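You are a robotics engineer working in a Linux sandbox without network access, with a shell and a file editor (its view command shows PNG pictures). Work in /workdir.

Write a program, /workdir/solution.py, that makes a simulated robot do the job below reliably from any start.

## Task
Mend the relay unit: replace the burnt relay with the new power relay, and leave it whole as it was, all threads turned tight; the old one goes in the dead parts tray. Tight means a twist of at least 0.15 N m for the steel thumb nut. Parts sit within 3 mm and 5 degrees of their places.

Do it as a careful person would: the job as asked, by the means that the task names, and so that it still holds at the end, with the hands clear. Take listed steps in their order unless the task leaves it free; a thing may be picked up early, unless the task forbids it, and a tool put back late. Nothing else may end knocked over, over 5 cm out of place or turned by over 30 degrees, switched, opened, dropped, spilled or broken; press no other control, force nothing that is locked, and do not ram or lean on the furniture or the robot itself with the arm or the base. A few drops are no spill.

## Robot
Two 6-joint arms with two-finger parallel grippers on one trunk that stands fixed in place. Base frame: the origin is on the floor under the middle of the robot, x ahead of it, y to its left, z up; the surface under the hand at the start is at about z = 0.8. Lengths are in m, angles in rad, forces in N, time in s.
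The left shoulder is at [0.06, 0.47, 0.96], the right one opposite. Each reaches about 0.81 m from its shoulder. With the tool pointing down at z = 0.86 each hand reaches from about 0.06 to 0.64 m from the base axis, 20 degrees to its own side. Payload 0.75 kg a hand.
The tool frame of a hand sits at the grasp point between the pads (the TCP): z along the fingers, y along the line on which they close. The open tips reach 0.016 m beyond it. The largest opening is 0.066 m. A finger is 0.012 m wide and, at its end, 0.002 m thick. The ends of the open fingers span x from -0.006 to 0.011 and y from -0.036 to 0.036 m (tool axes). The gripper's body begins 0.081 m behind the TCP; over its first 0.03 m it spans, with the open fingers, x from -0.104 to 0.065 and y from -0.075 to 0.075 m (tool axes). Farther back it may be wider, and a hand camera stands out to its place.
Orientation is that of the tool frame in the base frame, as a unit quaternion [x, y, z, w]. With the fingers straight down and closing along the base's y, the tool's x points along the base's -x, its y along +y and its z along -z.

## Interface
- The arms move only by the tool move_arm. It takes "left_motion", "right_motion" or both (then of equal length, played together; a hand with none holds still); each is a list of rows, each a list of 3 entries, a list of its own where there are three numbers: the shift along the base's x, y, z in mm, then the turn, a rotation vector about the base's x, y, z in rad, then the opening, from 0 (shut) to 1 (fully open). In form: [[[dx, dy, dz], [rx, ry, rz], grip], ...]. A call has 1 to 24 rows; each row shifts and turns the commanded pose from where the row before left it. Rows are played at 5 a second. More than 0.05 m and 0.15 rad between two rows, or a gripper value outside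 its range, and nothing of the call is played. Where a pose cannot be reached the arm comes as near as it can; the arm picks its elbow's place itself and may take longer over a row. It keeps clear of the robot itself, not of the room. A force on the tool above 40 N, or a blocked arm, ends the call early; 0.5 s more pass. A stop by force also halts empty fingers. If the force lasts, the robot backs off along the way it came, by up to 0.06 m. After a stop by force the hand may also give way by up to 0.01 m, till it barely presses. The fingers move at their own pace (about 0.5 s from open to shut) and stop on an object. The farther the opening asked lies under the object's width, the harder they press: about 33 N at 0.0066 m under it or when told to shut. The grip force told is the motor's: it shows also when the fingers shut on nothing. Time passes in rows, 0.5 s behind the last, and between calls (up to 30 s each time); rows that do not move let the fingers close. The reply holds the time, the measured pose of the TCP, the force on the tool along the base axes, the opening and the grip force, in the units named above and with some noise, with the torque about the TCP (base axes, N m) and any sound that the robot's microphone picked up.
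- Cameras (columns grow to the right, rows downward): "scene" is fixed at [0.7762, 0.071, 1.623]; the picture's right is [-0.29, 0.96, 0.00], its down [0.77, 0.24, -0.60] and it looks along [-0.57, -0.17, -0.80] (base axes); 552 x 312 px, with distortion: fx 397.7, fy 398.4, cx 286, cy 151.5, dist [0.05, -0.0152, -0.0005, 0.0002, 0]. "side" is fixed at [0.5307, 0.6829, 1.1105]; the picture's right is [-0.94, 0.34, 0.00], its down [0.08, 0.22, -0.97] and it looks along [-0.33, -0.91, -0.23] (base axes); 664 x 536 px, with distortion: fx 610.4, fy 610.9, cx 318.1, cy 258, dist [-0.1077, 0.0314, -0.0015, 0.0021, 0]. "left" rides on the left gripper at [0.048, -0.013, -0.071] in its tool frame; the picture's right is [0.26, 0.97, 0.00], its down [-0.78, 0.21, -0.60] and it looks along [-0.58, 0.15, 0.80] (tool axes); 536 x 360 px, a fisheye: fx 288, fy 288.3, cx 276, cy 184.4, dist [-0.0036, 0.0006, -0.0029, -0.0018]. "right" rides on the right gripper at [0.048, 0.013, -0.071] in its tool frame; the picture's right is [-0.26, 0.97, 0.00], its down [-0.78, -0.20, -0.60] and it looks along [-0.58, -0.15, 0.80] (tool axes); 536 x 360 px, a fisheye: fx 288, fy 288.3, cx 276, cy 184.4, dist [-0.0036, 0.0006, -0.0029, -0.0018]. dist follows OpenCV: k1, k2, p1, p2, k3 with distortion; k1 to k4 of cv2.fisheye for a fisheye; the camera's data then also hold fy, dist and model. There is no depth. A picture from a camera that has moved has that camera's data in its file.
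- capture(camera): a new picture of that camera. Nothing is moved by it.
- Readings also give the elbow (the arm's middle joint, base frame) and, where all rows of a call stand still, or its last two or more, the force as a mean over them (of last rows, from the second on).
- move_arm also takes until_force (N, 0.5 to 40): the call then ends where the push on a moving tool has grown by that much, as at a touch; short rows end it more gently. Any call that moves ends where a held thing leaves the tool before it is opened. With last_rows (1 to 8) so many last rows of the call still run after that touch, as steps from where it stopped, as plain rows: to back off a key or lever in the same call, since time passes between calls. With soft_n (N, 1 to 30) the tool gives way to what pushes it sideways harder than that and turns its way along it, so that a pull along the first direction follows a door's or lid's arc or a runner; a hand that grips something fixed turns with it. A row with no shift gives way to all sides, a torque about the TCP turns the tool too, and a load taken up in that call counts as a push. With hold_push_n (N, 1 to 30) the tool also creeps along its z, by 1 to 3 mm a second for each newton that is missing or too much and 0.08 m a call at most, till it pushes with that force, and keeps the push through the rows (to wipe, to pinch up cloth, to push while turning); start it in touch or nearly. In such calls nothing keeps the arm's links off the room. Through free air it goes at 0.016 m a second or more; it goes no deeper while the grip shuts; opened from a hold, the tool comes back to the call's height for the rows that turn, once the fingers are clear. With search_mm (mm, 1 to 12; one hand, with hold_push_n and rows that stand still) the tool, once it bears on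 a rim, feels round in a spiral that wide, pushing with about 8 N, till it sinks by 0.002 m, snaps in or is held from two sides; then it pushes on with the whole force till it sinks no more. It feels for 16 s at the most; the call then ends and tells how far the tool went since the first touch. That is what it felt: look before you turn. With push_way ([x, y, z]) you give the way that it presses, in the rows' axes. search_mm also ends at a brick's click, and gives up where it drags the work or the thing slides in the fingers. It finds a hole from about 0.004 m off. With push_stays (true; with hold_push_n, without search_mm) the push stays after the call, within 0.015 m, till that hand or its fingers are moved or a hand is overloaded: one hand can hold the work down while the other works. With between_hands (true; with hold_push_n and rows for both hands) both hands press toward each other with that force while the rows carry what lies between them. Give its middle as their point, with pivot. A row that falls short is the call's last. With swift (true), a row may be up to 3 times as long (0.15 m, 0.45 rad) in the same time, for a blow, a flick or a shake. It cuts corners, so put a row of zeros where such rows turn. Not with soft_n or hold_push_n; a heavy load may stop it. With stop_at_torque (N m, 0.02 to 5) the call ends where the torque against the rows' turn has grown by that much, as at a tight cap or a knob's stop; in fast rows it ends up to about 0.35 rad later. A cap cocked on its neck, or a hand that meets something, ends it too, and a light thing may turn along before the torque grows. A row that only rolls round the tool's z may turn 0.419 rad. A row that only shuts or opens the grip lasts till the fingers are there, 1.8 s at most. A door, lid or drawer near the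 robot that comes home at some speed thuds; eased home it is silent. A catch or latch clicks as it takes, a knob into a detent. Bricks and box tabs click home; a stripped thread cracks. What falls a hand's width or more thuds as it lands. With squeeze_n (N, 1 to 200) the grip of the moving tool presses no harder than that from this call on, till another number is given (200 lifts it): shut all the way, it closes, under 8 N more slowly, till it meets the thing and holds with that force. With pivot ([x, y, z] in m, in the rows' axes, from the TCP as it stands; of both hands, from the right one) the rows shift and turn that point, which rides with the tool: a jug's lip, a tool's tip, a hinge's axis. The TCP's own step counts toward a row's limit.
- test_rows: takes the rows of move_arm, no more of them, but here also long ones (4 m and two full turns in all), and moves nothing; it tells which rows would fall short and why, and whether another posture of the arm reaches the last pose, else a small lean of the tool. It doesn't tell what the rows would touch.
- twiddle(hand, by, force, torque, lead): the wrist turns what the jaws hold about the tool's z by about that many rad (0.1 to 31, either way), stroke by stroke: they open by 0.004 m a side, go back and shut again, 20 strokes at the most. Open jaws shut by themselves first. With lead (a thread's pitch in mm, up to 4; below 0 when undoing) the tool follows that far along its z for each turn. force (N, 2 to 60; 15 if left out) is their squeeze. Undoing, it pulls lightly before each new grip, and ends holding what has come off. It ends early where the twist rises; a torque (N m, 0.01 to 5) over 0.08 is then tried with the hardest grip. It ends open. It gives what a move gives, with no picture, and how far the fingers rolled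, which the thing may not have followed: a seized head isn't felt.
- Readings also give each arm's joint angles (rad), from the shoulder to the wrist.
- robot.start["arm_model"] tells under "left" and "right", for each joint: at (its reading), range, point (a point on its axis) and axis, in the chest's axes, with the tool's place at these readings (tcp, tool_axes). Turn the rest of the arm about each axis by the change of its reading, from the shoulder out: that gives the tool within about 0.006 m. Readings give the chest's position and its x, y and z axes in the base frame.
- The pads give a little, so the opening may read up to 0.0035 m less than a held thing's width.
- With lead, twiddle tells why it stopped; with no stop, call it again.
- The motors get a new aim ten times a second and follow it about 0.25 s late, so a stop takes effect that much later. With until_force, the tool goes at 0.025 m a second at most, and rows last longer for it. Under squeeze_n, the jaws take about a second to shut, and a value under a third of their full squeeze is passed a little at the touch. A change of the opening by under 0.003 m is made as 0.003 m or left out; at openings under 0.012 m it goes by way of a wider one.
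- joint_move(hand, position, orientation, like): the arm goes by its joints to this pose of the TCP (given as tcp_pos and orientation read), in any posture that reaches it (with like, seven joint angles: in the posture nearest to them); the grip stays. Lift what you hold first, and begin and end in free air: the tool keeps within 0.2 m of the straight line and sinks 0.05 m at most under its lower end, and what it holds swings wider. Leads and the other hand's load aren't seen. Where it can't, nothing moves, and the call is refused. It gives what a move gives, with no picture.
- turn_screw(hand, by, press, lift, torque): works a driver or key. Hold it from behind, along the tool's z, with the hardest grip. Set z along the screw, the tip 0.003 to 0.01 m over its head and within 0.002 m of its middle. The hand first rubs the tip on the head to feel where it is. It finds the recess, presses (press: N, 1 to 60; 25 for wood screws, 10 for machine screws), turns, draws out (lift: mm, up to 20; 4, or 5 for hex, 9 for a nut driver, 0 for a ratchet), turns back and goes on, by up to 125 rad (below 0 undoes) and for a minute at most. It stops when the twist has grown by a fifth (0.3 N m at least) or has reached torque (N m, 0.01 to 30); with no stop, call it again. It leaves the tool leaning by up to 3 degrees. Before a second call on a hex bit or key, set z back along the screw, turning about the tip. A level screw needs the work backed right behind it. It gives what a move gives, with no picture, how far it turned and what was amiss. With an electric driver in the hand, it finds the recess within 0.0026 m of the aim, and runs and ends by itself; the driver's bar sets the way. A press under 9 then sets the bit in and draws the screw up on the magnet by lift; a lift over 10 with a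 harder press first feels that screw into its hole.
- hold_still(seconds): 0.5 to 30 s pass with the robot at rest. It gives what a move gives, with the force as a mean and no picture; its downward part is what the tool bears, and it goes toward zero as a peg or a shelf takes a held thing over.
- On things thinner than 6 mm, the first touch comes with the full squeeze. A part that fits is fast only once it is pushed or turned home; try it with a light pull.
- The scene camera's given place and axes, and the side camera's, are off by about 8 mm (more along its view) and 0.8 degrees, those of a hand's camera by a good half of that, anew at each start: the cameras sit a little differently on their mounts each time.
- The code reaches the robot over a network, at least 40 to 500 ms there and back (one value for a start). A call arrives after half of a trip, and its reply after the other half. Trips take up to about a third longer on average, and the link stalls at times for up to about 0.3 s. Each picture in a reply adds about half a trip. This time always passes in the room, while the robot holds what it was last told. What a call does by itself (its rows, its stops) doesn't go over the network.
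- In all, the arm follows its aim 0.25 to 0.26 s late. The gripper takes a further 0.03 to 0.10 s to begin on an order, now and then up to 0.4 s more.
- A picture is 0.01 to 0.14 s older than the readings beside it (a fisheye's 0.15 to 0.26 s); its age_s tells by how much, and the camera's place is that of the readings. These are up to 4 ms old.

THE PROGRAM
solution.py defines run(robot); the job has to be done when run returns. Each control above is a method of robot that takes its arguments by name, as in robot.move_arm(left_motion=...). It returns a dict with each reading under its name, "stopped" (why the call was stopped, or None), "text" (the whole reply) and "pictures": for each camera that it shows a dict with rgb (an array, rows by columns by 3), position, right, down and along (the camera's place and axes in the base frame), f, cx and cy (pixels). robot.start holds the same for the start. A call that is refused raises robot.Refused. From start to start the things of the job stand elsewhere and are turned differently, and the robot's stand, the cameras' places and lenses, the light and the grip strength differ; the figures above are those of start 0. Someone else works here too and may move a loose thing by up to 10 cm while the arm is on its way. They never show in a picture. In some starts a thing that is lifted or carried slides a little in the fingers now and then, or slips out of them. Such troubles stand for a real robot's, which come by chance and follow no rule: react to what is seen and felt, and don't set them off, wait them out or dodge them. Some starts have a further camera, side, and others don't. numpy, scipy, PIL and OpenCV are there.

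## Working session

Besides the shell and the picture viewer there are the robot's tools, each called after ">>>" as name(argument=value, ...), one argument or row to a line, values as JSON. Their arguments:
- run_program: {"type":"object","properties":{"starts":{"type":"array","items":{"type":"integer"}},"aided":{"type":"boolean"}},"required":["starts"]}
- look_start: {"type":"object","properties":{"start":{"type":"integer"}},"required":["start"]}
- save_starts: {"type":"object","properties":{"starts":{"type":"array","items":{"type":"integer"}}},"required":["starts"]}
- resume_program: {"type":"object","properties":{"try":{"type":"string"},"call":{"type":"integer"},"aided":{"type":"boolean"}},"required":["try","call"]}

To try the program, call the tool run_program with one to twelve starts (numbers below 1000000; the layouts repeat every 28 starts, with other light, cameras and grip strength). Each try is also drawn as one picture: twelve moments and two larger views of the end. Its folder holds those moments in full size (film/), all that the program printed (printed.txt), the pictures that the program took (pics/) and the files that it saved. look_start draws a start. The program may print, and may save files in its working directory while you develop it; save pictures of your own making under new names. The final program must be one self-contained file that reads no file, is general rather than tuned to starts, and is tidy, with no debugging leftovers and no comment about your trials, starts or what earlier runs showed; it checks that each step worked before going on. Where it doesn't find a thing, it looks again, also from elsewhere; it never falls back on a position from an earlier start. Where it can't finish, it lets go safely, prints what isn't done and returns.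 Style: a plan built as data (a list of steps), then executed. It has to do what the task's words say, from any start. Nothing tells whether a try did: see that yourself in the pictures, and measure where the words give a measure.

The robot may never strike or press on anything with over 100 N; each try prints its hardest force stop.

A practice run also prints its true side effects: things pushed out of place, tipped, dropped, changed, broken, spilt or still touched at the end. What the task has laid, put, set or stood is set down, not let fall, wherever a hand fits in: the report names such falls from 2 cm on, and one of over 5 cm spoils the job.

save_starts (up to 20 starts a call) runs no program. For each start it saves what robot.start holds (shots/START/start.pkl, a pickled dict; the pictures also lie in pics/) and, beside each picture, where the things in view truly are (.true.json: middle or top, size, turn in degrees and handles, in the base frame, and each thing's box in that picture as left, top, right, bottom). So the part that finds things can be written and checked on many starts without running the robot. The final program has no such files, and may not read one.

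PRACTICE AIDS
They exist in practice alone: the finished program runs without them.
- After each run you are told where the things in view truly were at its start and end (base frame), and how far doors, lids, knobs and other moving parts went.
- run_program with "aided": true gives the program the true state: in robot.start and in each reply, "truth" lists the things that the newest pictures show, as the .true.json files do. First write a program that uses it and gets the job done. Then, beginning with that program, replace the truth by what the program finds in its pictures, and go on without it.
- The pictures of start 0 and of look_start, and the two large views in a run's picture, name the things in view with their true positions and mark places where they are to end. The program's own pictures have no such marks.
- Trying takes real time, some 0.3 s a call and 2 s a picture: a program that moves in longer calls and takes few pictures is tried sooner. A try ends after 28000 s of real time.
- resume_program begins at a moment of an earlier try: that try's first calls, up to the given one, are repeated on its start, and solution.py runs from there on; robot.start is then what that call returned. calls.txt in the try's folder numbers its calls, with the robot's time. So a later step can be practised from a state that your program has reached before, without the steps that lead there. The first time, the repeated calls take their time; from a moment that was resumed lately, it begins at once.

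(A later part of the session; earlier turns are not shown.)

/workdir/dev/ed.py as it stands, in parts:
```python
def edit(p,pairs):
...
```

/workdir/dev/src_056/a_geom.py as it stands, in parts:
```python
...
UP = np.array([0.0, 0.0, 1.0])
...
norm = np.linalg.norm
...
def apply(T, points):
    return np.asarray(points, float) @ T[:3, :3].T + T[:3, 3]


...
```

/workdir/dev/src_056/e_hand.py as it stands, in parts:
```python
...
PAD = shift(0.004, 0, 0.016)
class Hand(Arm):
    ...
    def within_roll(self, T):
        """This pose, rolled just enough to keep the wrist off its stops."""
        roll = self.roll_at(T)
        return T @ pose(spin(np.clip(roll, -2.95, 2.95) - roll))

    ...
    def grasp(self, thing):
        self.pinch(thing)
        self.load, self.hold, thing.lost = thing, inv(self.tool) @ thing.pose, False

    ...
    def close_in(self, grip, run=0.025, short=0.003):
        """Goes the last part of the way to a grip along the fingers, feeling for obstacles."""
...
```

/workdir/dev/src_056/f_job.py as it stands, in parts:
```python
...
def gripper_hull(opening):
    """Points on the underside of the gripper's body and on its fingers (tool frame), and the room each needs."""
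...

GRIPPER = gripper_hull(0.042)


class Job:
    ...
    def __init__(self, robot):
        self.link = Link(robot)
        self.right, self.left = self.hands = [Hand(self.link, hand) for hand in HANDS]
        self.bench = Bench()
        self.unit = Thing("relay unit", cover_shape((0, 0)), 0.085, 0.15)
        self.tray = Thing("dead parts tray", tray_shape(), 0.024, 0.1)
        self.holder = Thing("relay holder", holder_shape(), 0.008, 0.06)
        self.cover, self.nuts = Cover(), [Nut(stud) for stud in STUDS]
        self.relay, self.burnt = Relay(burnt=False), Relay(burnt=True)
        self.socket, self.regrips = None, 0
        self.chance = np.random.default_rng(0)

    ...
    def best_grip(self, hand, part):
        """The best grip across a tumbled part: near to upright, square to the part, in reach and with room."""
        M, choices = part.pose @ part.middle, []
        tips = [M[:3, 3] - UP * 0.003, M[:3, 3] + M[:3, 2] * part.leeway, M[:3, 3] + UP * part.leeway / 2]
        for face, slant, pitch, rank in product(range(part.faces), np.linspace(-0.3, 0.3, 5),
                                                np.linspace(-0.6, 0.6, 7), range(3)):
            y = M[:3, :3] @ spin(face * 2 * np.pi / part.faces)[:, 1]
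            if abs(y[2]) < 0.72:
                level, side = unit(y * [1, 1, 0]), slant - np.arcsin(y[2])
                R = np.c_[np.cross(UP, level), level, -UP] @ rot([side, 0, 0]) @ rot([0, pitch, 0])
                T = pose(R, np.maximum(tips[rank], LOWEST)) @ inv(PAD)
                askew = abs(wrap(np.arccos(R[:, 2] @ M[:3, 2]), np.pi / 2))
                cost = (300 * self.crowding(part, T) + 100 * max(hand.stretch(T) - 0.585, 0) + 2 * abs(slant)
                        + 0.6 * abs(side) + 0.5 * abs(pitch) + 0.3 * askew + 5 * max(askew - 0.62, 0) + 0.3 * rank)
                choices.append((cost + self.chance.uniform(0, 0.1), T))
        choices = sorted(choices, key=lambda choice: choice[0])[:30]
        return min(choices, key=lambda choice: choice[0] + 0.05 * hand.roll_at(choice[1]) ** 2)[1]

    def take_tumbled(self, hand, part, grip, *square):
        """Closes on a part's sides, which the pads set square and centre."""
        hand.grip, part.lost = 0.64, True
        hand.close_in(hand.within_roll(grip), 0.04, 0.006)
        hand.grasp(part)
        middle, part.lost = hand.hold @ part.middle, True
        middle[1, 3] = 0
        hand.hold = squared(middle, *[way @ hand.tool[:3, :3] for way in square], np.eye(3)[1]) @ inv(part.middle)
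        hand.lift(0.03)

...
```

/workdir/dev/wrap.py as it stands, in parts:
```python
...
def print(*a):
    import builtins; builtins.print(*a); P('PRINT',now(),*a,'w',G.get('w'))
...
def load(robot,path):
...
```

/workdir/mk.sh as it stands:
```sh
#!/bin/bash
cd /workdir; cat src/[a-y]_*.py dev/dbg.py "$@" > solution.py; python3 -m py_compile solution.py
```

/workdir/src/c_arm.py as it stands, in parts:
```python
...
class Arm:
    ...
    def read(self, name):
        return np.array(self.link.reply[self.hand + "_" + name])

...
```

View /workdir/runs/056_start209/film.png

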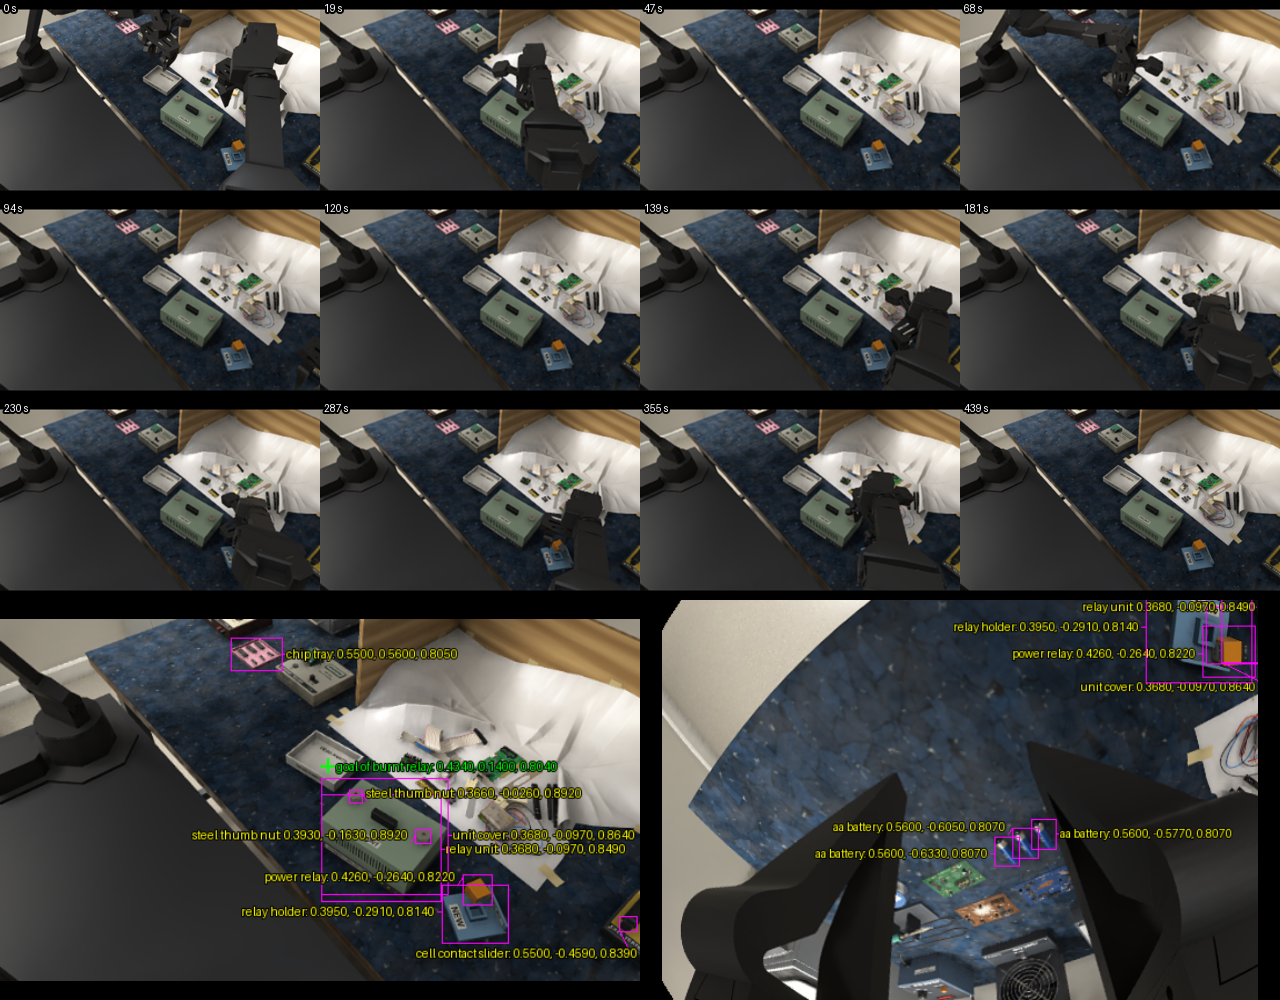

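```bash
cd /workdir && ls runs/056_start209 runs/056_start209/pics | head -100; tail -5 runs/056_start209/calls.txt | cut -c1-200; cat dev/wrap.py | head -150; cat dev/lib.py
```

```text
runs/056_start209:
calls.txt
film
film.png
pics
printed.txt
solution.py

runs/056_start209/pics:
000_left.json
000_left.png
000_right.json
000_right.png
000_scene.json
000_scene.png
000_side.json
000_side.png
004_scene.json
004_scene.png
008_right.json
008_right.png
011_right.json
011_right.png
016_right.json
016_right.png
020_right.json
020_right.png
024_right.json
024_right.png
027_right.json
027_right.png
033_left.json
033_left.png
036_left.json
036_left.png
041_left.json
041_left.png
045_left.json
045_left.png
049_left.json
049_left.png
052_left.json
052_left.png
055_scene.json
055_scene.png
058_right.json
058_right.png
062_right.json
062_right.png
066_right.json
066_right.png
071_left.json
071_left.png
075_left.json
075_left.png
078_left.json
078_left.png
083_left.json
083_left.png
086_scene.json
086_scene.png
089_right.json
089_right.png
093_right.json
093_right.png
096_right.json
096_right.png
100_right.json
100_right.png
103_right.json
103_right.png
107_right.json
107_right.png
124_right.json
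124_right.png
128_right.json
128_right.png
131_right.json
131_right.png
135_right.json
135_right.png
138_right.json
138_right.png
156_right.json
156_right.png
160_right.json
160_right.png
163_right.json
163_right.png
166_right.json
166_right.png
170_right.json
170_right.png
188_right.json
188_right.png
191_right.json
191_right.png
194_right.json
194_right.png
198_right.json
234 430.4 s move_arm
235 431.6 s move_arm
236 433.4 s move_arm
237 435.2 s move_arm
238 439.0 s move_arm

# ---- development wrapper
import traceback,time as _time
class Proxy:
    def __init__(s,robot,n=0): s.r=robot; s.start=robot.start; s.Refused=robot.Refused; s.n=n; s.truth={}; s.t=robot.start.get('time',0)
    def __getattr__(s,name):
        def f(**k):
            try: r=getattr(s.r,name)(**k)
            except s.Refused as e: P('   REFUSED',name,e); s.n+=1; raise
            s.n+=1; s.t=r.get('time',s.t)
            if name=='capture':
                s.seen=[t for t in r.get('truth',[]) if 'centre' in t]
            else:
                x=extra(r)
                x=[y[:130] for y in x if not y.startswith(('truth','stops so far'))]
                if x and x!=s.__dict__.get('last'): P('   !! #%d t%.0f'%(s.n,s.t),x)
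                s.last=x
            return r
        return f
G={'k':0,'job':None}
def tru(name,near=None):
    T=[t for t in getattr(G['job'].link.robot,'seen',[]) if name in t['name']]
    if near is not None: T=sorted(T,key=lambda t:norm(np.array(t['centre'][:2])-near[:2]))[:1]
    return ' '.join('T[%s y%s t%s]'%(' '.join('%.0f'%(c*1000) for c in t['centre']),t['yaw'],t['tilt']) for t in T)
NAMES={'relay unit':'relay unit','dead parts tray':'tray','cover':'unit cover','thumb nut':'nut','new relay':'power relay','burnt relay':'burnt','relay holder':'holder'}
def mm(v): return '['+' '.join('%.1f'%x for x in np.ravel(v)*1000)+']'
def patch(cls,name,after=None,before=None):
    old=getattr(cls,name)
    def new(self,*a,**k):
        c=before(self,*a,**k) if before else None
        r=old(self,*a,**k)
        if after: after(self,r,c,*a,**k)
        return r
    setattr(cls,name,new)
def now(): r=G['job'].link.robot; return '#%d t%.0f'%(r.n,r.t)
def _shot(s,r,c,*a,**k):
    G['k']+=1; r.k=G['k']; G['shot']=r
def _keep(r):
    d=dict(r.__dict__); d.pop('smooth'); d['hidden']=np.packbits(d['hidden']); keep('p%03d'%r.k,d=d)
patch(Arm,'shoot',_shot)
def _look(s,r,c):
    r.mount=s.mount; r.hold=s.hold if s.load else None; _keep(r)
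    if s.load: P('   look p%03d'%r.k,s.load.name,'dhold',mm(gap(c,s.hold)),'hold',mm(s.hold[:3,3]),'fit %.2f/%d'%G.get('fit',(0,0)),tru(NAMES[s.load.name],s.tool[:3,3]))
patch(Hand,'look',_look,lambda s:s.hold)
_bf=best_fit
def best_fit(*a,**k):
    f=_bf(*a,**k); G['fit']=(f.score,f.count); G['last']=f; return f
def _refit(s,r,c,shot,guesses):
    P('   see p%03d'%shot.k,s.name,'OK' if r else 'FAIL','%.2f/%d'%G['fit'],'d',c is not None and mm(gap(c,G['last'].pose)),'at',mm(G['last'].pose[:3,3]),'%.1f'%np.degrees(heading(G['last'].pose)),tru(NAMES[s.name],G['last'].pose[:3,3]))
    shot.fit=G['last'].pose; shot.guess=c; shot.shape=(s.shape.points,s.shape.ways,s.shape.solids); _keep(shot)
patch(Thing,'refit',_refit,lambda s,*a:s.pose)
def _creep(s,r,c,way,stride,force): P('   creep',s.hand[0],mm(way),r,'went',mm(s.tool[:3,3]-c),'F',s.read('force'),now())
patch(Arm,'creep',_creep,lambda s,*a:s.tool[:3,3])
def _go(s,r,c,goal,within=0.004,step=0):
    e=gap(s.tool,goal)
    if norm(e[:3])>within*1.6+0.0004 or norm(e[3:])>(0.02 if within<0.004 else 0.07): P('   go off',s.hand[0],within,mm(e),now())
patch(Arm,'go',_go)
patch(Arm,'find_axis',lambda s,r,c,end:P('   axis changed by',mm(s.axis-c),'sag',mm(s.axis-s.read_pose()[:3,2]),'tool z',mm(s.tool[:3,2])),lambda s,e:s.axis.copy())
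patch(Hand,'grasp',lambda s,r,c,t:P('  grasp',s.hand,t.name,'w',s.width,'f',s.read('grip_force'),'hold',mm(s.hold[:3,3]),'moved',mm(s.tool[:3,3]-c),now()),lambda s,t:s.tool[:3,3])
patch(Arm,'set_grip',lambda s,r,c,w:w==0 and G.__setitem__('w',s.width))
patch(Hand,'release',lambda s,r,c,*a:P('  release',s.hand,c.name,mm(c.pose[:3,3]),'z',mm(c.pose[:3,2]),now()),lambda s,*a:s.load)
patch(Job,'stroke',lambda s,r,c,nut,angle,*a,**k:P('   stroke %.1f %.2f'%(nut.rise*1000,angle),r,'to %.2f'%(nut.hand.joints()[5]+angle/2),'err',mm(nut.hand.tool[:3,3]-s.aim_at_nut(nut,nut.rise)),now()),lambda s,nut,*a,**k:nut.hand.joints()[5])
patch(Job,'misfit',lambda s,r,c,h,t,p,*a:P('  proud p%03d'%G['k'],t.name,mm(r),'%.2f/%d'%G['fit'],tru(NAMES[t.name],p()[:3,3])))
patch(Job,'find_relay',lambda s,r,c,h,t:P('  relay p%03d'%G['k'],t.name,t.fitted,mm(apply(t.pose,[0,0,0.0225])),'axis',t.pose[:3,2],'head %.0f'%np.degrees(heading(t.pose)),'merit %.2f'%G['merit'],tru(NAMES[t.name],t.pose[:3,3]),now()))
_ft=fit_tumbled
def fit_tumbled(shots,shape,turns,ground,*a):
    r=_ft(shots,shape,turns,ground,*a)
    if len(turns)==528: return r
    nut=len(turns)==len(NUT_TURNS); name='thumb nut' if nut else 'cover'
    P('   sight p%03d'%G['k'],name,'%.2f/%d'%(r.score,r.count),'contrast %.2f'%steel_contrast(shots,apply(r.pose,shape.points)),mm(apply(r.pose,[0,0,0.0075 if nut else 0.064])),'tilt %.0f'%np.degrees(np.arccos(r.pose[2,2])),'head %.0f'%np.degrees(heading(r.pose)),tru(NAMES[name],r.pose[:3,3]),now())
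    shot=G['shot']; shot.fit=r.pose; shot.shape=(shape.points,shape.ways,shape.solids); shot.ground=ground; _keep(shot); return r
def _lf(s,r,c,h,t,*a):
    r.truths=getattr(s.link.robot,'seen',[]); r.unit=s.unit.pose; r.last=t.pose; _keep(r)
patch(Job,'look_for',_lf)
patch(Job,'best_grip',lambda s,r,c,h,t:P('  best grip z',r[:3,2],'y',r[:3,1],'crowd %.0f'%(1000*s.crowding(t,r)),'roll %.1f'%h.roll_at(r)))
patch(Job,'free_place',lambda s,r,c,h,t,*a:P('  place',t.name,h.hand,mm(r[:2])))
patch(Job,'tip_up',None,lambda s,*a:P('  tip up'))
patch(Arm,'feel_in',lambda s,r,c,f:P('   feel_in went',mm(s.tool[:3,3]-c),now()),lambda s,f:s.tool[:3,3])
patch(Job,'survey',lambda s,r,c,h,a:P('  cal',h.hand,np.degrees(h.offsets),mm(r[:3,3]),'%.1f'%np.degrees(heading(r)),tru('relay unit'),now()))
patch(Job,'find_burnt',lambda s,r,c:P('  socket',s.socket,tru('burnt')))
patch(Job,'line_up',lambda s,r,c,h,p,*a:P('  lined',mm(gap(h.carried,p())),now()))
patch(Job,'seat',lambda s,r,c,h,p,*a:P('  seated',mm(gap(p,h.carried)),now()))
PLAN=[(e[0],getattr(Job,e[1].__name__ if e[1].__name__!='new' else 0),*e[2:]) for e in PLAN]
def _m(f):
    def g(*a):
        r=f(*a); G['merit']=r[1]; P('   match',[v.k for v in a[0]],'%.2f'%r[1]); return r
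    return g
match_new,match_burnt=_m(match_new),_m(match_burnt)
def print(*a):
    import builtins; builtins.print(*a); P('PRINT',now(),*a,'w',G.get('w'))
def dump(job,name):
    r,job.link.robot,rep,job.link.reply=job.link.robot,None,job.link.reply,None
    def st(o): return {k:v for k,v in o.__dict__.items() if k not in('link',)}
    things=[job.unit,job.tray,job.cover,*job.nuts,job.relay,job.burnt,job.holder]
    d=dict(n=r.n,k=G['k'],hands=[{**st(h),'load':things.index(h.load) if h.load else None} for h in job.hands],
           things=[{k:(v.hand if k=='hand' and v else v) for k,v in st(t).items() if k in('pose','fitted','stud','hand','spot','lost','rise')} for t in things],
           bench=st(job.bench),rest={k:v for k,v in st(job).items() if isinstance(v,(np.ndarray,int,float,type(None)))},start={k:r.start[k] for k in r.start if k!='pictures'},cams={c:{k:v for k,v in p.items() if k!='rgb'} for c,p in r.start['pictures'].items()})
    job.link.robot,job.link.reply=r,rep; keep(name,**d)
def load(robot,path):
    d=pickle.load(open(path,'rb')); p=Proxy(robot,d['n']); G['k']=d['k']; reply=robot.start; p.start={**d['start'],'pictures':d['cams']}
    job=Job(p); job.link.reply=reply; things=[job.unit,job.tray,job.cover,*job.nuts,job.relay,job.burnt,job.holder]
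    for h,s in zip(job.hands,d['hands']): h.__dict__.update({**s,'load':None if s['load'] is None else things[s['load']]})
    for t,s in zip(things,d['things']):
        t.__dict__.update(s)
        if s.get('hand'): t.hand=job.hands[HANDS.index(s['hand'])]
    job.bench.__dict__.update(d['bench']); job.__dict__.update(d['rest']); job.mark(job.cover,job.cover.fitted)
    if 'spare' in d['rest']: job.cover.spot=pose(spin(-np.pi/2),job.spare-UP*0.024); job.unit.fitted=job.tray.fitted=False; job.old=1
    return job
RESUME=None; STOP=99; DROPS={}; SEED=0
_play=Arm.play
def _dropping(s,steps,**o):
    if s.load and G.get('drop') is not None and not o and not (s.load.fitted and s.load.name!='cover'):
        for i,st in enumerate(steps):
            G['drop']-=norm(st[:3])
            if G['drop']<0:
                G['drop']=None; w=s.width
                if i: _play(s,steps[:i])
                s.grip=(w+0.008)/0.066; _play(s,list(steps[i:i+1])+[np.zeros(6)]*3); s.grip=0.0
                P('INJECTED DROP',s.load.name,mm(s.carried[:3,3]),now()); return _play(s,np.zeros((4,6)))
    return _play(s,steps,**o)
Arm.play=_dropping
def run(robot):
    first=RESUME[1] if RESUME else 0
    job=G['job']=load(robot,'/workdir/runs/%s/c%02d.pkl'%RESUME) if RESUME else Job(Proxy(robot))
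    first+=getattr(job,'old',0); G['rng']=np.random.default_rng(int(abs(robot.start['right_tcp_pos'][0])*1e4)+SEED)
    try:
        for index,entry in enumerate(PLAN[:STOP]):
            if index<first: continue
            G['drop']=G['rng'].uniform(*DROPS[index]) if index in DROPS else None
            dump(job,'c%02d'%index); P('STEP',index,entry[0],now())
            if not attempt(job,*entry):
                job.let_go(); print('Not done:',entry[0]); return
        dump(job,'c%02d'%min(STOP,len(PLAN))); print('Done',now())
    except Exception as e: P(traceback.format_exc()); print('CRASH',repr(e)[:100])
patch(Arm,'press',lambda s,r,c,*f:P('   press',f,'went',mm(gap(c[0],s.tool)),'F',s.read('force'),'calls',G['job'].link.robot.n-c[1],now()),lambda s,*f:(s.tool,G['job'].link.robot.n))
patch(Arm,'set_grip',lambda s,r,c,w:c[1] and w>0.01 and norm(gap(c[0],s.tool)[:3])>0.0025 and P('   sprang',mm(gap(c[0],s.tool))),lambda s,w:(s.tool,s.grip==0))
def nut_yaw(job,nut):
    S=getattr(job.link.robot,'seen',[]); p=job.stud(nut,0.09)[:3,3]
    n=[t for t in S if 'nut' in t['name'] and norm(np.array(t['centre'][:2])-p[:2])<0.03]; u=[t for t in S if t['name'] in('relay unit','unit cover')]
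    return '%.0f'%-wrap(n[0]['yaw']-u[0]['yaw'],360) if n and u else '?'
patch(Job,'stroke',lambda s,r,c,nut,*a,**k:P('   from yaw',nut_yaw(s,nut)))
patch(Job,'misfit',lambda s,r,c,h,t,*a:isinstance(t,Nut) and P('   from yaw',nut_yaw(s,t)))
import glob,os,pickle,sys
_cwd=os.getcwd(); os.chdir('/tmp')
for f in sorted(glob.glob('/workdir/src/[a-y]_*.py'))+['/workdir/dev/dbg.py']: exec(compile(open(f).read(),f,'exec'))
os.chdir(_cwd)
def pic(path):
    s=Picture.__new__(Picture); s.__dict__.update(pickle.load(open('/workdir/runs/'+path+'.pkl','rb'))['d'])
    s.smooth=cv2.GaussianBlur(s.rgb.astype(np.float32),(0,0),0.6); s.__dict__.setdefault('grey',np.zeros(3))
    if s.hidden.ndim==1: s.hidden=np.unpackbits(s.hidden)[:s.rgb[...,0].size].reshape(s.rgb.shape[:2])>0
    return s
def sheet(ims,n,f='/workdir/v/a.png'):
    ims=list(ims); H=max(i.shape[0] for i in ims); W=max(i.shape[1] for i in ims)
    ims=[np.pad(i,((0,H-i.shape[0]),(0,W-i.shape[1]),(0,0))) for i in ims]
    while len(ims)%n: ims.append(np.zeros_like(ims[0]))
    cv2.imwrite(f,np.ascontiguousarray(np.vstack([np.hstack(ims[i:i+n]) for i in range(0,len(ims),n)])[...,::-1]))
def ortho(s,T,z,x0,x1,y0,y1,sc=5,gam=0.7,grid=10):
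    X,Y=np.meshgrid(np.arange(x0,x1,1/sc),np.arange(y1,y0,-1/sc))
    uv=s.pixels(apply(T,np.stack([X,Y,X*0+z],-1)*MM)).astype(np.float32)
    im=cv2.remap((255*(s.rgb/255.)**gam).astype(np.uint8),uv[...,0],uv[...,1],cv2.INTER_CUBIC)
    if grid:
        for x in range(int(np.ceil(x0/grid))*grid,int(x1),grid):
            for y in range(int(np.ceil(y0/grid))*grid,int(y1),grid): cv2.circle(im,(int((x-x0)*sc),int((y1-y)*sc)),2 if x==0 or y==0 else 1,(255,0,255),-1)
    return im
class Fixed(Shape):
    cnt=None
    def add(self,p,w):
        self.n=getattr(self,'n',[])+[len(p)]; return Shape.add(self,p,w)
    def line(self,a,b):
        if self.cnt is None: return Shape.line(self,a,b)
        a,way=np.array(a,float),np.subtract(b,a); trim=min(1/norm(way),0.25); sh=np.linspace(trim,1-trim,self.cnt[len(getattr(self,'n',[]))])[:,None]
        return self.add(a+sh*way,way+0*sh)
    def ring(self,x,y,z,r):
        if self.cnt is None: return Shape.ring(self,x,y,z,r)
        a=np.linspace(0,2*np.pi,self.cnt[len(getattr(self,'n',[]))],endpoint=False); sp=np.c_[np.cos(a),np.sin(a),0*a]
        return self.add([x,y,z]+r*sp,np.cross(UP,sp))
def bundle(make,par,obs,step=2,reaches=(6,5,4,3,2,2,2),free=None,prior=2.,spread=[0.001]*3+[0.004]*3):
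    """obs: [pic, T(thing in base)]"""
    def mk(p,cnt):
        m=Fixed(step); m.cnt=cnt; make(m,p); return m
    cnt=mk(par,None).n; names=free or list(par); par=dict(par); par0=dict(par); G0=[o[1].copy() for o in obs]
    for reach in reaches:
        m=mk(par,cnt); dP=[(mk({**par,k:par[k]+0.01},cnt).points-m.points)/0.01 for k in names]
        H=np.eye(len(names))*0.1/prior**2; b=H@np.array([par[k]-par0[k] for k in names]); sc=[]
        for o,g in zip(obs,G0):
            s=o[0]; f=Fit(m,[(s,s.pose)],g if reach>3 else o[1],spread,(reach,reach)); o[1]=f.pose; T=inv(s.pose)@f.pose; sc.append(f.score)
            i,px,n=outline(s,m,T); off,st=s.edges(px,n,reach); r,J=f.misses(np.eye(4),s,inv(s.pose),m.points[i],n,px+n*off[:,None])
            w=np.clip(st/8-0.4,0,1)/(1+(r/max(0.35*reach,0.6))**2)**2
            K=np.stack([(d[i]*J[:,:3]).sum(1) for d in dP],1); W=np.diag(0.25/np.square(spread))
            A=J.T@(J*w[:,None])+W; Bm=J.T@(K*w[:,None]); e=gap(np.eye(4),inv(g)@f.pose)
            H+=K.T@(K*w[:,None])-Bm.T@np.linalg.solve(A,Bm); b+=K.T@(w*r)-Bm.T@np.linalg.solve(A,J.T@(w*r)+W@e)
        x=-np.linalg.solve(H,b)
        for k,v in zip(names,x): par[k]+=v
    sd=0.4*np.sqrt(np.diag(inv(H)))
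    print(np.round(sc,2),' '.join('%s=%.2f(%.2f)'%(k,par[k],s_) for k,s_ in zip(names,sd)))
    return par,mk(par,cnt)
```

```bash
cd /workdir && python3 - <<'E'
import cv2,numpy as np
ims=[cv2.imread(f'runs/056_start209/pics/{n:03d}_right.png') for n in (89,93,96,100,103,107)]
ims=[(255*(i/255.)**0.7).astype(np.uint8) for i in ims]
cv2.imwrite('v/a.png',np.vstack([np.hstack(ims[:3]),np.hstack(ims[3:])]))
E
echo 'STOP=3' > dev/x.py; ./mk.sh dev/wrap.py dev/x.py
```

```text
(no output)
```

View /workdir/v/a.png

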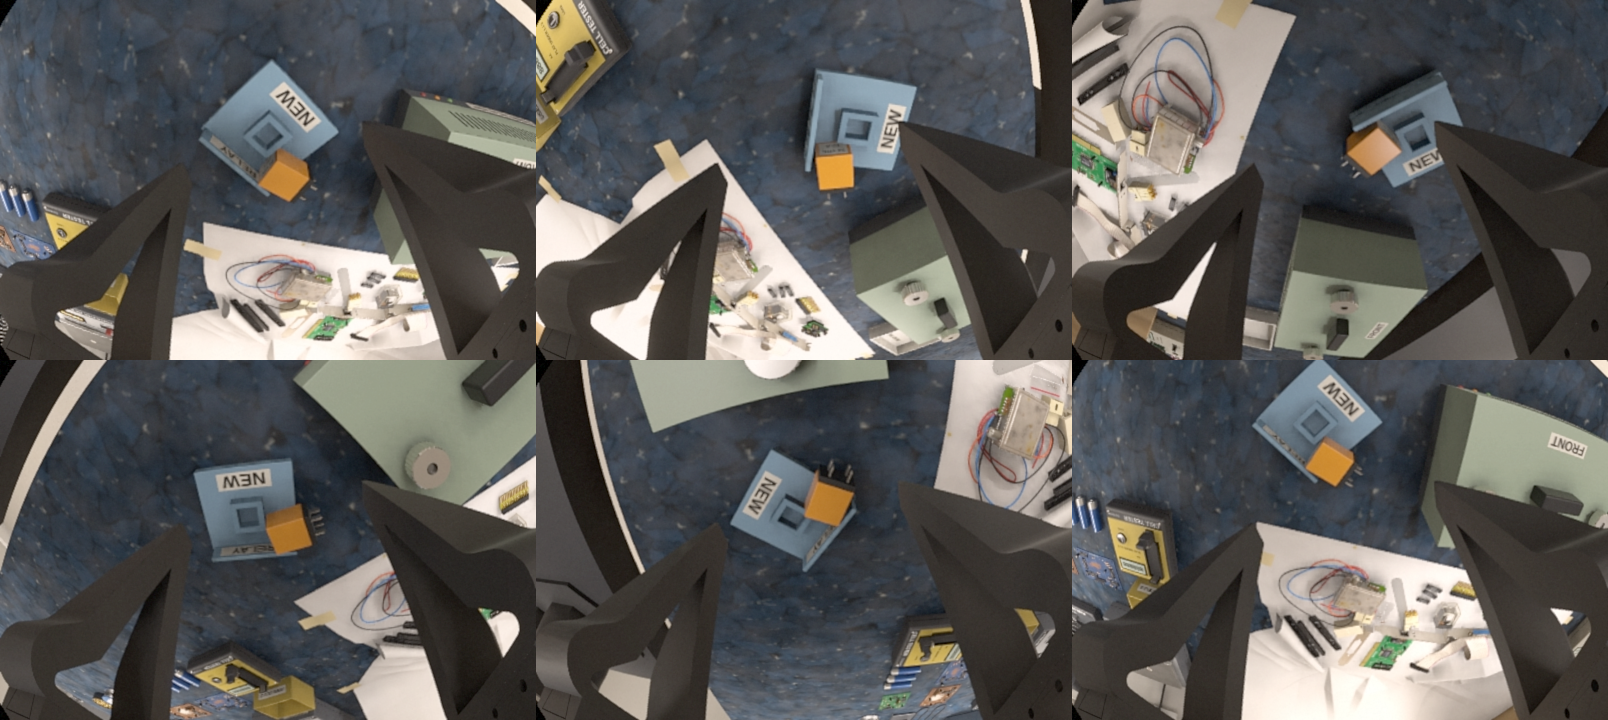

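>>> run_program(
  starts=[209],
  aided=true,
)

```text
start 209: the program ran to its end; ended at 321 s after 181 calls; force stops 0; side effects: none; picture: runs/057_start209/film.png
truly, at the start (base frame, m): relay unit middle [0.368, -0.097, 0.849], turned -79.0 degrees; unit cover middle [0.368, -0.097, 0.864], turned -79.0 degrees; power relay middle [0.423, -0.264, 0.822], turned -18.0 degrees; steel thumb nut middle [0.366, -0.026, 0.892], turned -79.0 degrees; steel thumb nut middle [0.393, -0.163, 0.892], turned -79.0 degrees; dead parts tray top [0.434, 0.14, 0.804], turned -79.0 degrees; dead parts tray middle [0.434, 0.14, 0.812], turned -79.0 degrees; relay holder middle [0.391, -0.29, 0.814], turned -122.0 degrees; jumper board middle [0.567, 0.017, 0.811], turned -73.0 degrees; edge connector adapter middle [0.55, -0.049, 0.804], turned -95.0 degrees; 20-pin memory chip marked 006 middle [0.554, -0.1, 0.805], turned -102.0 degrees; 20-pin memory chip marked 005 middle [0.564, -0.101, 0.805], turned -112.0 degrees; clear relay middle [0.598, -0.058, 0.812], turned -83.0 degrees; 16-pin memory chip middle [0.578, -0.104, 0.805], turned -98.0 degrees; printer port bracket middle [0.627, 0.028, 0.813], turned -82.0 degrees; slot cover middle [0.597, -0.128, 0.805], turned -59.0 degrees
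truly, at the end (base frame, m): relay unit middle [0.368, -0.097, 0.849], turned -79.0 degrees; unit cover middle [0.368, -0.097, 0.864], turned -79.0 degrees; power relay middle [0.403, -0.439, 0.822], turned 179.0 degrees; steel thumb nut middle [0.366, -0.026, 0.892], turned -79.0 degrees; steel thumb nut middle [0.393, -0.163, 0.892], turned -79.0 degrees; dead parts tray top [0.434, 0.14, 0.804], turned -79.0 degrees; relay holder middle [0.391, -0.29, 0.814], turned -122.0 degrees; cell contact slider middle [0.55, -0.459, 0.839], slid to 0.0 (shut 0.0, open 0.007); sprung cell contact middle [0.558, -0.459, 0.836], slid to -0.0 (shut 0.0, open 0.004); cell tester load key middle [0.568, -0.509, 0.828], slid to -0.0 (shut 0.0, open 0.002); cell tester middle [0.58, -0.485, 0.821], turned -90.0 degrees; aa battery middle [0.56, -0.577, 0.807], turned 0.0 degrees; blue wire middle [0.59, -0.231, 0.804]; red wire middle [0.581, -0.217, 0.803]; black wire middle [0.602, -0.234, 0.808]; orange wire middle [0.589, -0.216, 0.805]
truly, parts that move: cell contact slider slides from 0 (shut) to 7 (open) mm: 0 at the start, 0 to 0 on the way, 0 at the end; sprung cell contact slides from 0 (shut) to 4 (open) mm: -0 at the start, -0 to -0 on the way, -0 at the end; cell tester load key slides from 0 (shut) to 2 (open) mm: -0 at the start, -0 to -0 on the way, -0 at the end; chip tester power switch slides from 0 (shut) to 12 (open) mm: 0 at the start, 0 to 0 on the way, 0 at the end; test socket lid turns from 0 (shut) to 105 (open) degrees: -0 at the start, -0 to -0 on the way, -0 at the end; chip tester test key slides from 0 (shut) to 2 (open) mm: -0 at the start, -0 to -0 on the way, -0 at the end
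Done #181 t321
```

```bash
cd /workdir && cut -c1-220 runs/057_start209/log.txt; sed -n 105,130p runs/056_start209/calls.txt; python3 - <<'E'
import json
for r in ('056','057'):
    for n in (89,107):
        try: d=json.load(open(f'/workdir/runs/{r}_start209/pics/{n:03d}_right.json')); print(r,n,d['position'])
        except Exception as e: print(e)
E
```

```text
STEP 0 find the unit and calibrate the hands #0 t0
  cal right [ 0.08  0.14  0.1  -3.62  0.92  2.43] [371.1 -105.4 800.0] -79.4 T[368 -97 849 y-79.0 t0] #21 t39
  cal left [ 0.14  0.07  0.01 -1.85 -1.72  2.44] [378.4 -92.8 800.0] -78.6 T[368 -97 849 y-79.0 t0] #40 t78
STEP 1 map the bench #42 t86
   see p019 dead parts tray OK 0.99/430 d [37.2 16.9 1.1 3.8 -9.4 -1.2] at [438.3 131.4 801.1] -79.5 T[434 140 812 y-79.0 t0]
   match [23, 20, 24] 1.01
  relay p024 new relay False [424.5 -271.9 821.8] axis [-0.31 -0.95 -0.02] head -18 merit 1.01 T[423 -264 822 y-18.0 t90] #82 t155
   see p025 relay holder OK 0.75/166 d False at [391.1 -300.0 797.1] -122.3 T[391 -290 814 y-122.0 t0]
STEP 2 stand the new relay up #85 t162
  place new relay right [400.0 -590.0]
  best grip z [ 0.04 -0.01 -1.  ] y [-0.95  0.31 -0.04] crowd 1 roll -0.8
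   creep r [1.2 -0.4 -39.6] False went [1.8 0.0 -38.3] F [0.2 2.6 9.4] #96 t180
  grasp right new relay w 0.0268 f 32.7 hold [-24.1 1.2 20.9] moved [0.6 -0.0 0.4] #98 t182
   creep r [0.0 0.0 30.0] True went [1.1 0.1 30.1] F [ 0.7 -1.5 -4.8] #103 t189
   look p026 new relay dhold [1.6 -0.1 2.9 -8.5 -2.5 12.9] hold [-22.5 -0.1 23.8] fit 0.89/176 T[404 -580 834 y180.0 t90]
   creep r [-0.0 -0.0 -11.7] True went [0.2 0.0 -11.8] F [ 0.1 -0.1  2.5] #111 t204
   creep r [-0.0 -0.0 -20.0] False went [0.8 -0.2 -10.1] F [ 4.2 -1.4 10.5] #117 t212
   sprang [-1.6 0.6 -2.1 0.4 -0.1 0.4]
  release right new relay [398.9 -611.4 809.8] z [15.7 999.9 -2.4] #119 t215
   match [28, 27, 31] 1.13
  relay p031 new relay False [398.7 -589.7 809.9] axis [-0.    1.   -0.02] head 0 merit 1.13 T[405 -580 812 y179.0 t90] #135 t242
  place new relay right [400.0 -590.0]
  tip up
   creep r [0.0 -23.0 -32.6] True went [-0.3 -23.5 -33.3] F [1.7 0.4 2.8] #145 t264
  grasp right new relay w 0.0268 f 32.7 hold [28.0 -0.1 26.9] moved [-0.3 -0.2 -0.1] #146 t265
   creep r [0.0 0.0 30.0] True went [0.5 0.0 30.7] F [-0.5 -1.5 -5.6] #150 t271
   look p032 new relay dhold [2.7 0.5 4.7 1.1 -45.3 8.4] hold [30.4 0.5 32.0] fit 0.86/184 T[405 -441 840 y179.0 t3]
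   creep r [-0.0 -0.0 -8.7] True went [-0.1 0.4 -9.0] F [-6.2  3.4  1.9] #158 t283
   creep r [-0.0 -0.0 -20.0] False went [-0.1 0.1 -8.5] F [-7.8  2.3  5.5] #163 t289
  release right new relay [398.3 -446.3 798.6] z [39.7 -59.3 997.4] #165 t292
   match [34, 36, 35] 1.05
  relay p037 new relay False [399.8 -448.2 820.7] axis [-0. -0.  1.] head 179 merit 1.05 T[403 -439 822 y179.0 t0] #181 t321
PRINT #181 t321 Done #181 t321 w 0.0268
105 197.4 s hold_still
106 197.7 s capture
107 203.5 s move_arm
108 204.8 s hold_still
109 205.1 s capture
110 208.1 s move_arm
111 209.3 s hold_still
112 209.6 s capture
113 216.8 s move_arm
114 218.7 s move_arm
115 219.9 s move_arm
116 221.1 s move_arm
117 222.5 s move_arm
118 223.9 s move_arm
119 225.3 s move_arm
120 226.7 s move_arm
121 228.1 s move_arm
122 229.6 s move_arm
123 230.8 s move_arm
124 232.6 s move_arm
125 234.4 s move_arm
126 237.0 s move_arm
127 238.3 s hold_still
128 238.6 s capture
129 241.6 s move_arm
130 242.9 s hold_still
056 89 [0.2965, -0.3126, 1.0193]
056 107 [0.339, -0.2818, 1.0628]
057 89 [0.2968, -0.3119, 1.0191]
057 107 [0.3406, -0.2825, 1.063]
```

```bash
cd /workdir && python3 - <<'E'
import json,glob,os
rows=[]
for d in glob.glob('shots/*'):
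    n=int(os.path.basename(d))
    fs=glob.glob(d+'/pics/*scene*.true.json')+glob.glob(d+'/*scene*.true.json')
    if not fs: continue
    T=json.load(open(fs[0])); T=T if isinstance(T,list) else T.get('things',T)
    r=[t for t in T if t['name']=='power relay']; h=[t for t in T if t['name']=='relay holder']
    f=lambda t:(t[0].get('centre'),t[0].get('yaw'),t[0].get('tilt')) if t else None
    rows.append((n%28,n,f(r),f(h)))
for r in sorted(rows): print(r)
E
for f in runs/*_start13 runs/*_start125; do echo $f; grep -A4 "STEP 2" $f/log.txt | cut -c1-160; done 2>/dev/null | tail -24
```

```text
(0, 0, ([0.435, -0.355, 0.817], 99.0, 90), ([0.46, -0.3, 0.814], -90.0, 0))
(0, 28, ([0.435, -0.354, 0.817], 99.0, 90), ([0.46, -0.299, 0.814], -90.0, 0))
(1, 1, ([0.477, -0.278, 0.822], 36.0, 90), ([0.528, -0.267, 0.814], -118.0, 0))
(1, 29, ([0.477, -0.278, 0.822], 36.0, 90), ([0.528, -0.267, 0.814], -118.0, 0))
(1, 65045, ([0.477, -0.278, 0.822], 36.0, 90), ([0.528, -0.267, 0.814], -118.0, 0))
(2, 2, ([0.412, -0.357, 0.814], -66.0, 90), ([0.43, -0.279, 0.814], -76.0, 0))
(2, 30, ([0.412, -0.357, 0.814], -66.0, 90), ([0.43, -0.28, 0.814], -76.0, 0))
(3, 3, ([0.433, -0.269, 0.833], -98.0, 0), ([0.431, -0.269, 0.814], -98.0, 0))
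(3, 31, ([0.433, -0.269, 0.833], -98.0, 0), ([0.431, -0.269, 0.814], -98.0, 0))
(4, 4, ([0.461, -0.309, 0.822], 107.0, 90), ([0.476, -0.334, 0.814], -73.0, 0))
(4, 32, ([0.461, -0.309, 0.822], 107.0, 90), ([0.476, -0.334, 0.814], -73.0, 0))
(4, 1040, ([0.461, -0.309, 0.822], 107.0, 90), ([0.476, -0.334, 0.814], -73.0, 0))
(4, 54044, ([0.461, -0.309, 0.822], 107.0, 90), ([0.476, -0.334, 0.814], -73.0, 0))
(5, 5, ([0.415, -0.142, 0.818], 48.0, 79), ([0.4, -0.194, 0.814], -96.0, 0))
(5, 33, ([0.415, -0.142, 0.818], 48.0, 79), ([0.4, -0.194, 0.814], -96.0, 0))
(5, 1041, ([0.415, -0.142, 0.818], 48.0, 79), ([0.4, -0.194, 0.814], -96.0, 0))
(6, 6, ([0.555, -0.331, 0.822], -124.0, 90), ([0.542, -0.363, 0.814], -92.0, 0))
(6, 34, ([0.555, -0.331, 0.822], -124.0, 90), ([0.542, -0.363, 0.814], -92.0, 0))
(7, 7, ([0.38, -0.2, 0.822], -100.0, 117), ([0.411, -0.247, 0.814], -108.0, 0))
(7, 35, ([0.38, -0.2, 0.822], -100.0, 117), ([0.411, -0.247, 0.814], -108.0, 0))
(8, 8, ([0.386, -0.263, 0.822], 139.0, 90), ([0.415, -0.279, 0.814], -117.0, 0))
(8, 36, ([0.386, -0.263, 0.822], 139.0, 90), ([0.415, -0.279, 0.814], -117.0, 0))
(9, 9, ([0.373, -0.364, 0.833], -106.0, 0), ([0.371, -0.363, 0.814], -106.0, 0))
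(9, 37, ([0.373, -0.364, 0.833], -106.0, 0), ([0.371, -0.363, 0.814], -106.0, 0))
(10, 10, ([0.396, -0.226, 0.814], 178.0, 90), ([0.468, -0.243, 0.814], -76.0, 0))
(10, 38, ([0.396, -0.226, 0.814], 178.0, 90), ([0.468, -0.242, 0.814], -76.0, 0))
(11, 11, ([0.459, -0.193, 0.819], 75.0, 62), ([0.508, -0.156, 0.814], -90.0, 0))
(11, 39, ([0.459, -0.193, 0.819], 75.0, 62), ([0.508, -0.156, 0.814], -90.0, 0))
(12, 12, ([0.44, -0.277, 0.817], 72.0, 70), ([0.495, -0.295, 0.814], -98.0, 0))
(13, 13, ([0.423, -0.264, 0.822], -18.0, 90), ([0.391, -0.29, 0.814], -122.0, 0))
(14, 14, ([0.371, -0.285, 0.833], -95.0, 0), ([0.369, -0.285, 0.814], -95.0, 0))
(15, 15, ([0.36, -0.317, 0.833], -83.0, 0), ([0.358, -0.318, 0.814], -83.0, 0))
(16, 16, ([0.39, -0.262, 0.833], -99.0, 0), ([0.388, -0.262, 0.814], -99.0, 0))
(17, 17, ([0.491, -0.249, 0.82], -45.0, 103), ([0.496, -0.202, 0.814], -87.0, 0))
(18, 18, ([0.393, -0.386, 0.816], -143.0, 68), ([0.373, -0.332, 0.814], -55.0, 0))
(19, 19, ([0.478, -0.334, 0.82], -108.0, 115), ([0.53, -0.337, 0.814], -115.0, 0))
(19, 3043, ([0.478, -0.334, 0.82], -108.0, 115), ([0.53, -0.337, 0.814], -115.0, 0))
(19, 987047, ([0.478, -0.334, 0.82], -108.0, 115), ([0.53, -0.337, 0.814], -115.0, 0))
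(20, 20, ([0.442, -0.296, 0.822], -106.0, 90), ([0.444, -0.263, 0.814], -70.0, 0))
(21, 21, ([0.46, -0.309, 0.815], 18.0, 99), ([0.408, -0.26, 0.814], -75.0, 0))
(22, 22, ([0.485, -0.31, 0.822], 98.0, 90), ([0.504, -0.344, 0.814], -123.0, 0))
(23, 23, ([0.383, -0.287, 0.816], 83.0, 69), ([0.441, -0.26, 0.814], -90.0, 0))
(24, 24, ([0.425, -0.235, 0.822], 101.0, 90), ([0.437, -0.273, 0.814], -82.0, 0))
(25, 25, ([0.526, -0.293, 0.822], 52.0, 90), ([0.538, -0.253, 0.814], -63.0, 0))
(26, 26, ([0.381, -0.313, 0.822], 121.0, 90), ([0.415, -0.336, 0.814], -79.0, 0))
(26, 2042, ([0.381, -0.313, 0.822], 121.0, 90), ([0.415, -0.336, 0.814], -79.0, 0))
(26, 76046, ([0.381, -0.313, 0.822], 121.0, 90), ([0.415, -0.336, 0.814], -79.0, 0))
(27, 27, ([0.38, -0.169, 0.814], -89.0, 90), ([0.398, -0.235, 0.814], -95.0, 0))
(27, 55, ([0.38, -0.169, 0.814], -89.0, 90), ([0.398, -0.235, 0.814], -95.0, 0))
(27, 83, ([0.38, -0.169, 0.814], -89.0, 90), ([0.398, -0.235, 0.814], -95.0, 0))
(27, 111, ([0.38, -0.169, 0.814], -89.0, 90), ([0.398, -0.235, 0.814], -95.0, 0))
(27, 139, ([0.38, -0.169, 0.814], -89.0, 90), ([0.398, -0.235, 0.814], -95.0, 0))
runs/045_start13
STEP 2 choose places for the parts #85 t166
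  place cover right [355.0 -795.0]
  place thumb nut right [460.0 -420.0]
  place thumb nut right [320.0 -420.0]
STEP 3 take off the left nut #85 t166
runs/047_start13
STEP 2 stand the new relay up #85 t164
  place new relay right [400.0 -590.0]
  best grip z [ 0.04 -0.01 -1.  ] y [-0.95  0.31 -0.05] crowd 5 roll -0.8
   creep r [2.0 -0.3 -40.1] False went [3.8 1.8 -34.2] F [-1.3  0.6 13.1] #94 t180
  grasp right new relay w 0.0272 f 32.7 hold [-22.1 3.7 18.4] moved [2.2 -0.5 -0.3] #96 t182
runs/048_start13
STEP 2 stand the new relay up #85 t165
  place new relay right [400.0 -590.0]
  best grip z [-0.  0. -1.] y [-0.95  0.31  0.  ] crowd 0 roll -0.8
   creep r [-0.3 -0.6 -40.1] True went [-0.8 -0.3 -39.6] F [0.1 0.5 5.5] #96 t183
  grasp right new relay w 0.027 f 33.5 hold [-24.8 -0.0 19.7] moved [0.7 -0.3 0.2] #97 t185
runs/053_start125
STEP 2 stand the new relay up #85 t144
  place new relay right [410.0 -590.0]
  best grip z [-0.  0. -1.] y [-0.95  0.32  0.  ] crowd 6 roll -0.8
   creep r [-0.5 0.1 -40.0] False went [0.1 0.8 -31.2] F [ 0.6  1.1 11.8] #94 t157
PRINT #96 t160 Could not stand the new relay up: something is in the way of the right fingers. w None
```

```bash
cd /workdir && python3 - <<'E'
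exec(open('dev/ed.py').read())
edit('src/f_job.py',[
('''        self.socket, self.regrips = None, 0
''','''        self.socket, self.regrips, self.failed_grips = None, 0, []
'''),
('''        tips = [M[:3, 3] - UP * 0.003, M[:3, 3] + M[:3, 2] * part.leeway, M[:3, 3] + UP * part.leeway / 2]
        for face, slant, pitch, rank in product(range(part.faces), np.linspace(-0.3, 0.3, 5),
                                                np.linspace(-0.6, 0.6, 7), range(3)):
''','''        tips = M[:3, 3] + [-UP * 0.003, M[:3, 2] * part.leeway, M[:3, 2] * part.leeway * -1.5, UP * part.leeway / 2]
        for face, slant, pitch, rank in product(range(part.faces), np.linspace(-0.3, 0.3, 5),
                                                np.linspace(-0.6, 0.6, 7), range(4)):
'''),
('''                        + 0.6 * abs(side) + 0.5 * abs(pitch) + 0.3 * askew + 5 * max(askew - 0.62, 0) + 0.3 * rank)
''','''                        + 0.6 * abs(side) + 0.5 * abs(pitch) + 0.3 * askew + 5 * max(askew - 0.62, 0) + 0.22 * rank
                        + sum(same_grip(T, failed) for failed in self.failed_grips))
'''),
('''        hand.close_in(hand.within_roll(grip), 0.04, 0.006)
        hand.grasp(part)
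''','''        depth = apply(part.pose, part.shape.points)[:, 2].max() - (grip @ PAD)[2, 3]
        self.failed_grips.append(grip)
        hand.close_in(hand.within_roll(grip), 0.04, np.clip(depth - 0.005, 0.006, 0.01))
        hand.grasp(part)
        self.failed_grips.clear()
'''),
('''GRIPPER = gripper_hull(0.042)
''','''def same_grip(A, B):
    """Whether two poses of the tool put the fingertips in much the same places."""
    return norm((A @ PAD - B @ PAD)[:3, 2:] / [0.3, 0.006]) < 1 and abs(A[:3, 1] @ B[:3, 1]) > 0.95


GRIPPER = gripper_hull(0.042)
'''),
])
E
./mk.sh dev/wrap.py dev/x.py; python3 dev/lint.py | grep -i long; cat dev/ed.py
```

```text
long lines [] total 2116
def edit(p,pairs):
    p='/workdir/'+p; s=open(p).read()
    for a,b in pairs:
        if isinstance(a,tuple):
            assert s.count(a[0])==1,(p,a[0],s.count(a[0]))
            i=s.index(a[0]); j=s.index(a[1],i) if a[1] else len(s); s=s[:i]+b+s[j:]
        else:
            assert s.count(a)==1,(p,a,s.count(a)); s=s.replace(a,b)
    open(p,'w').write(s)
```

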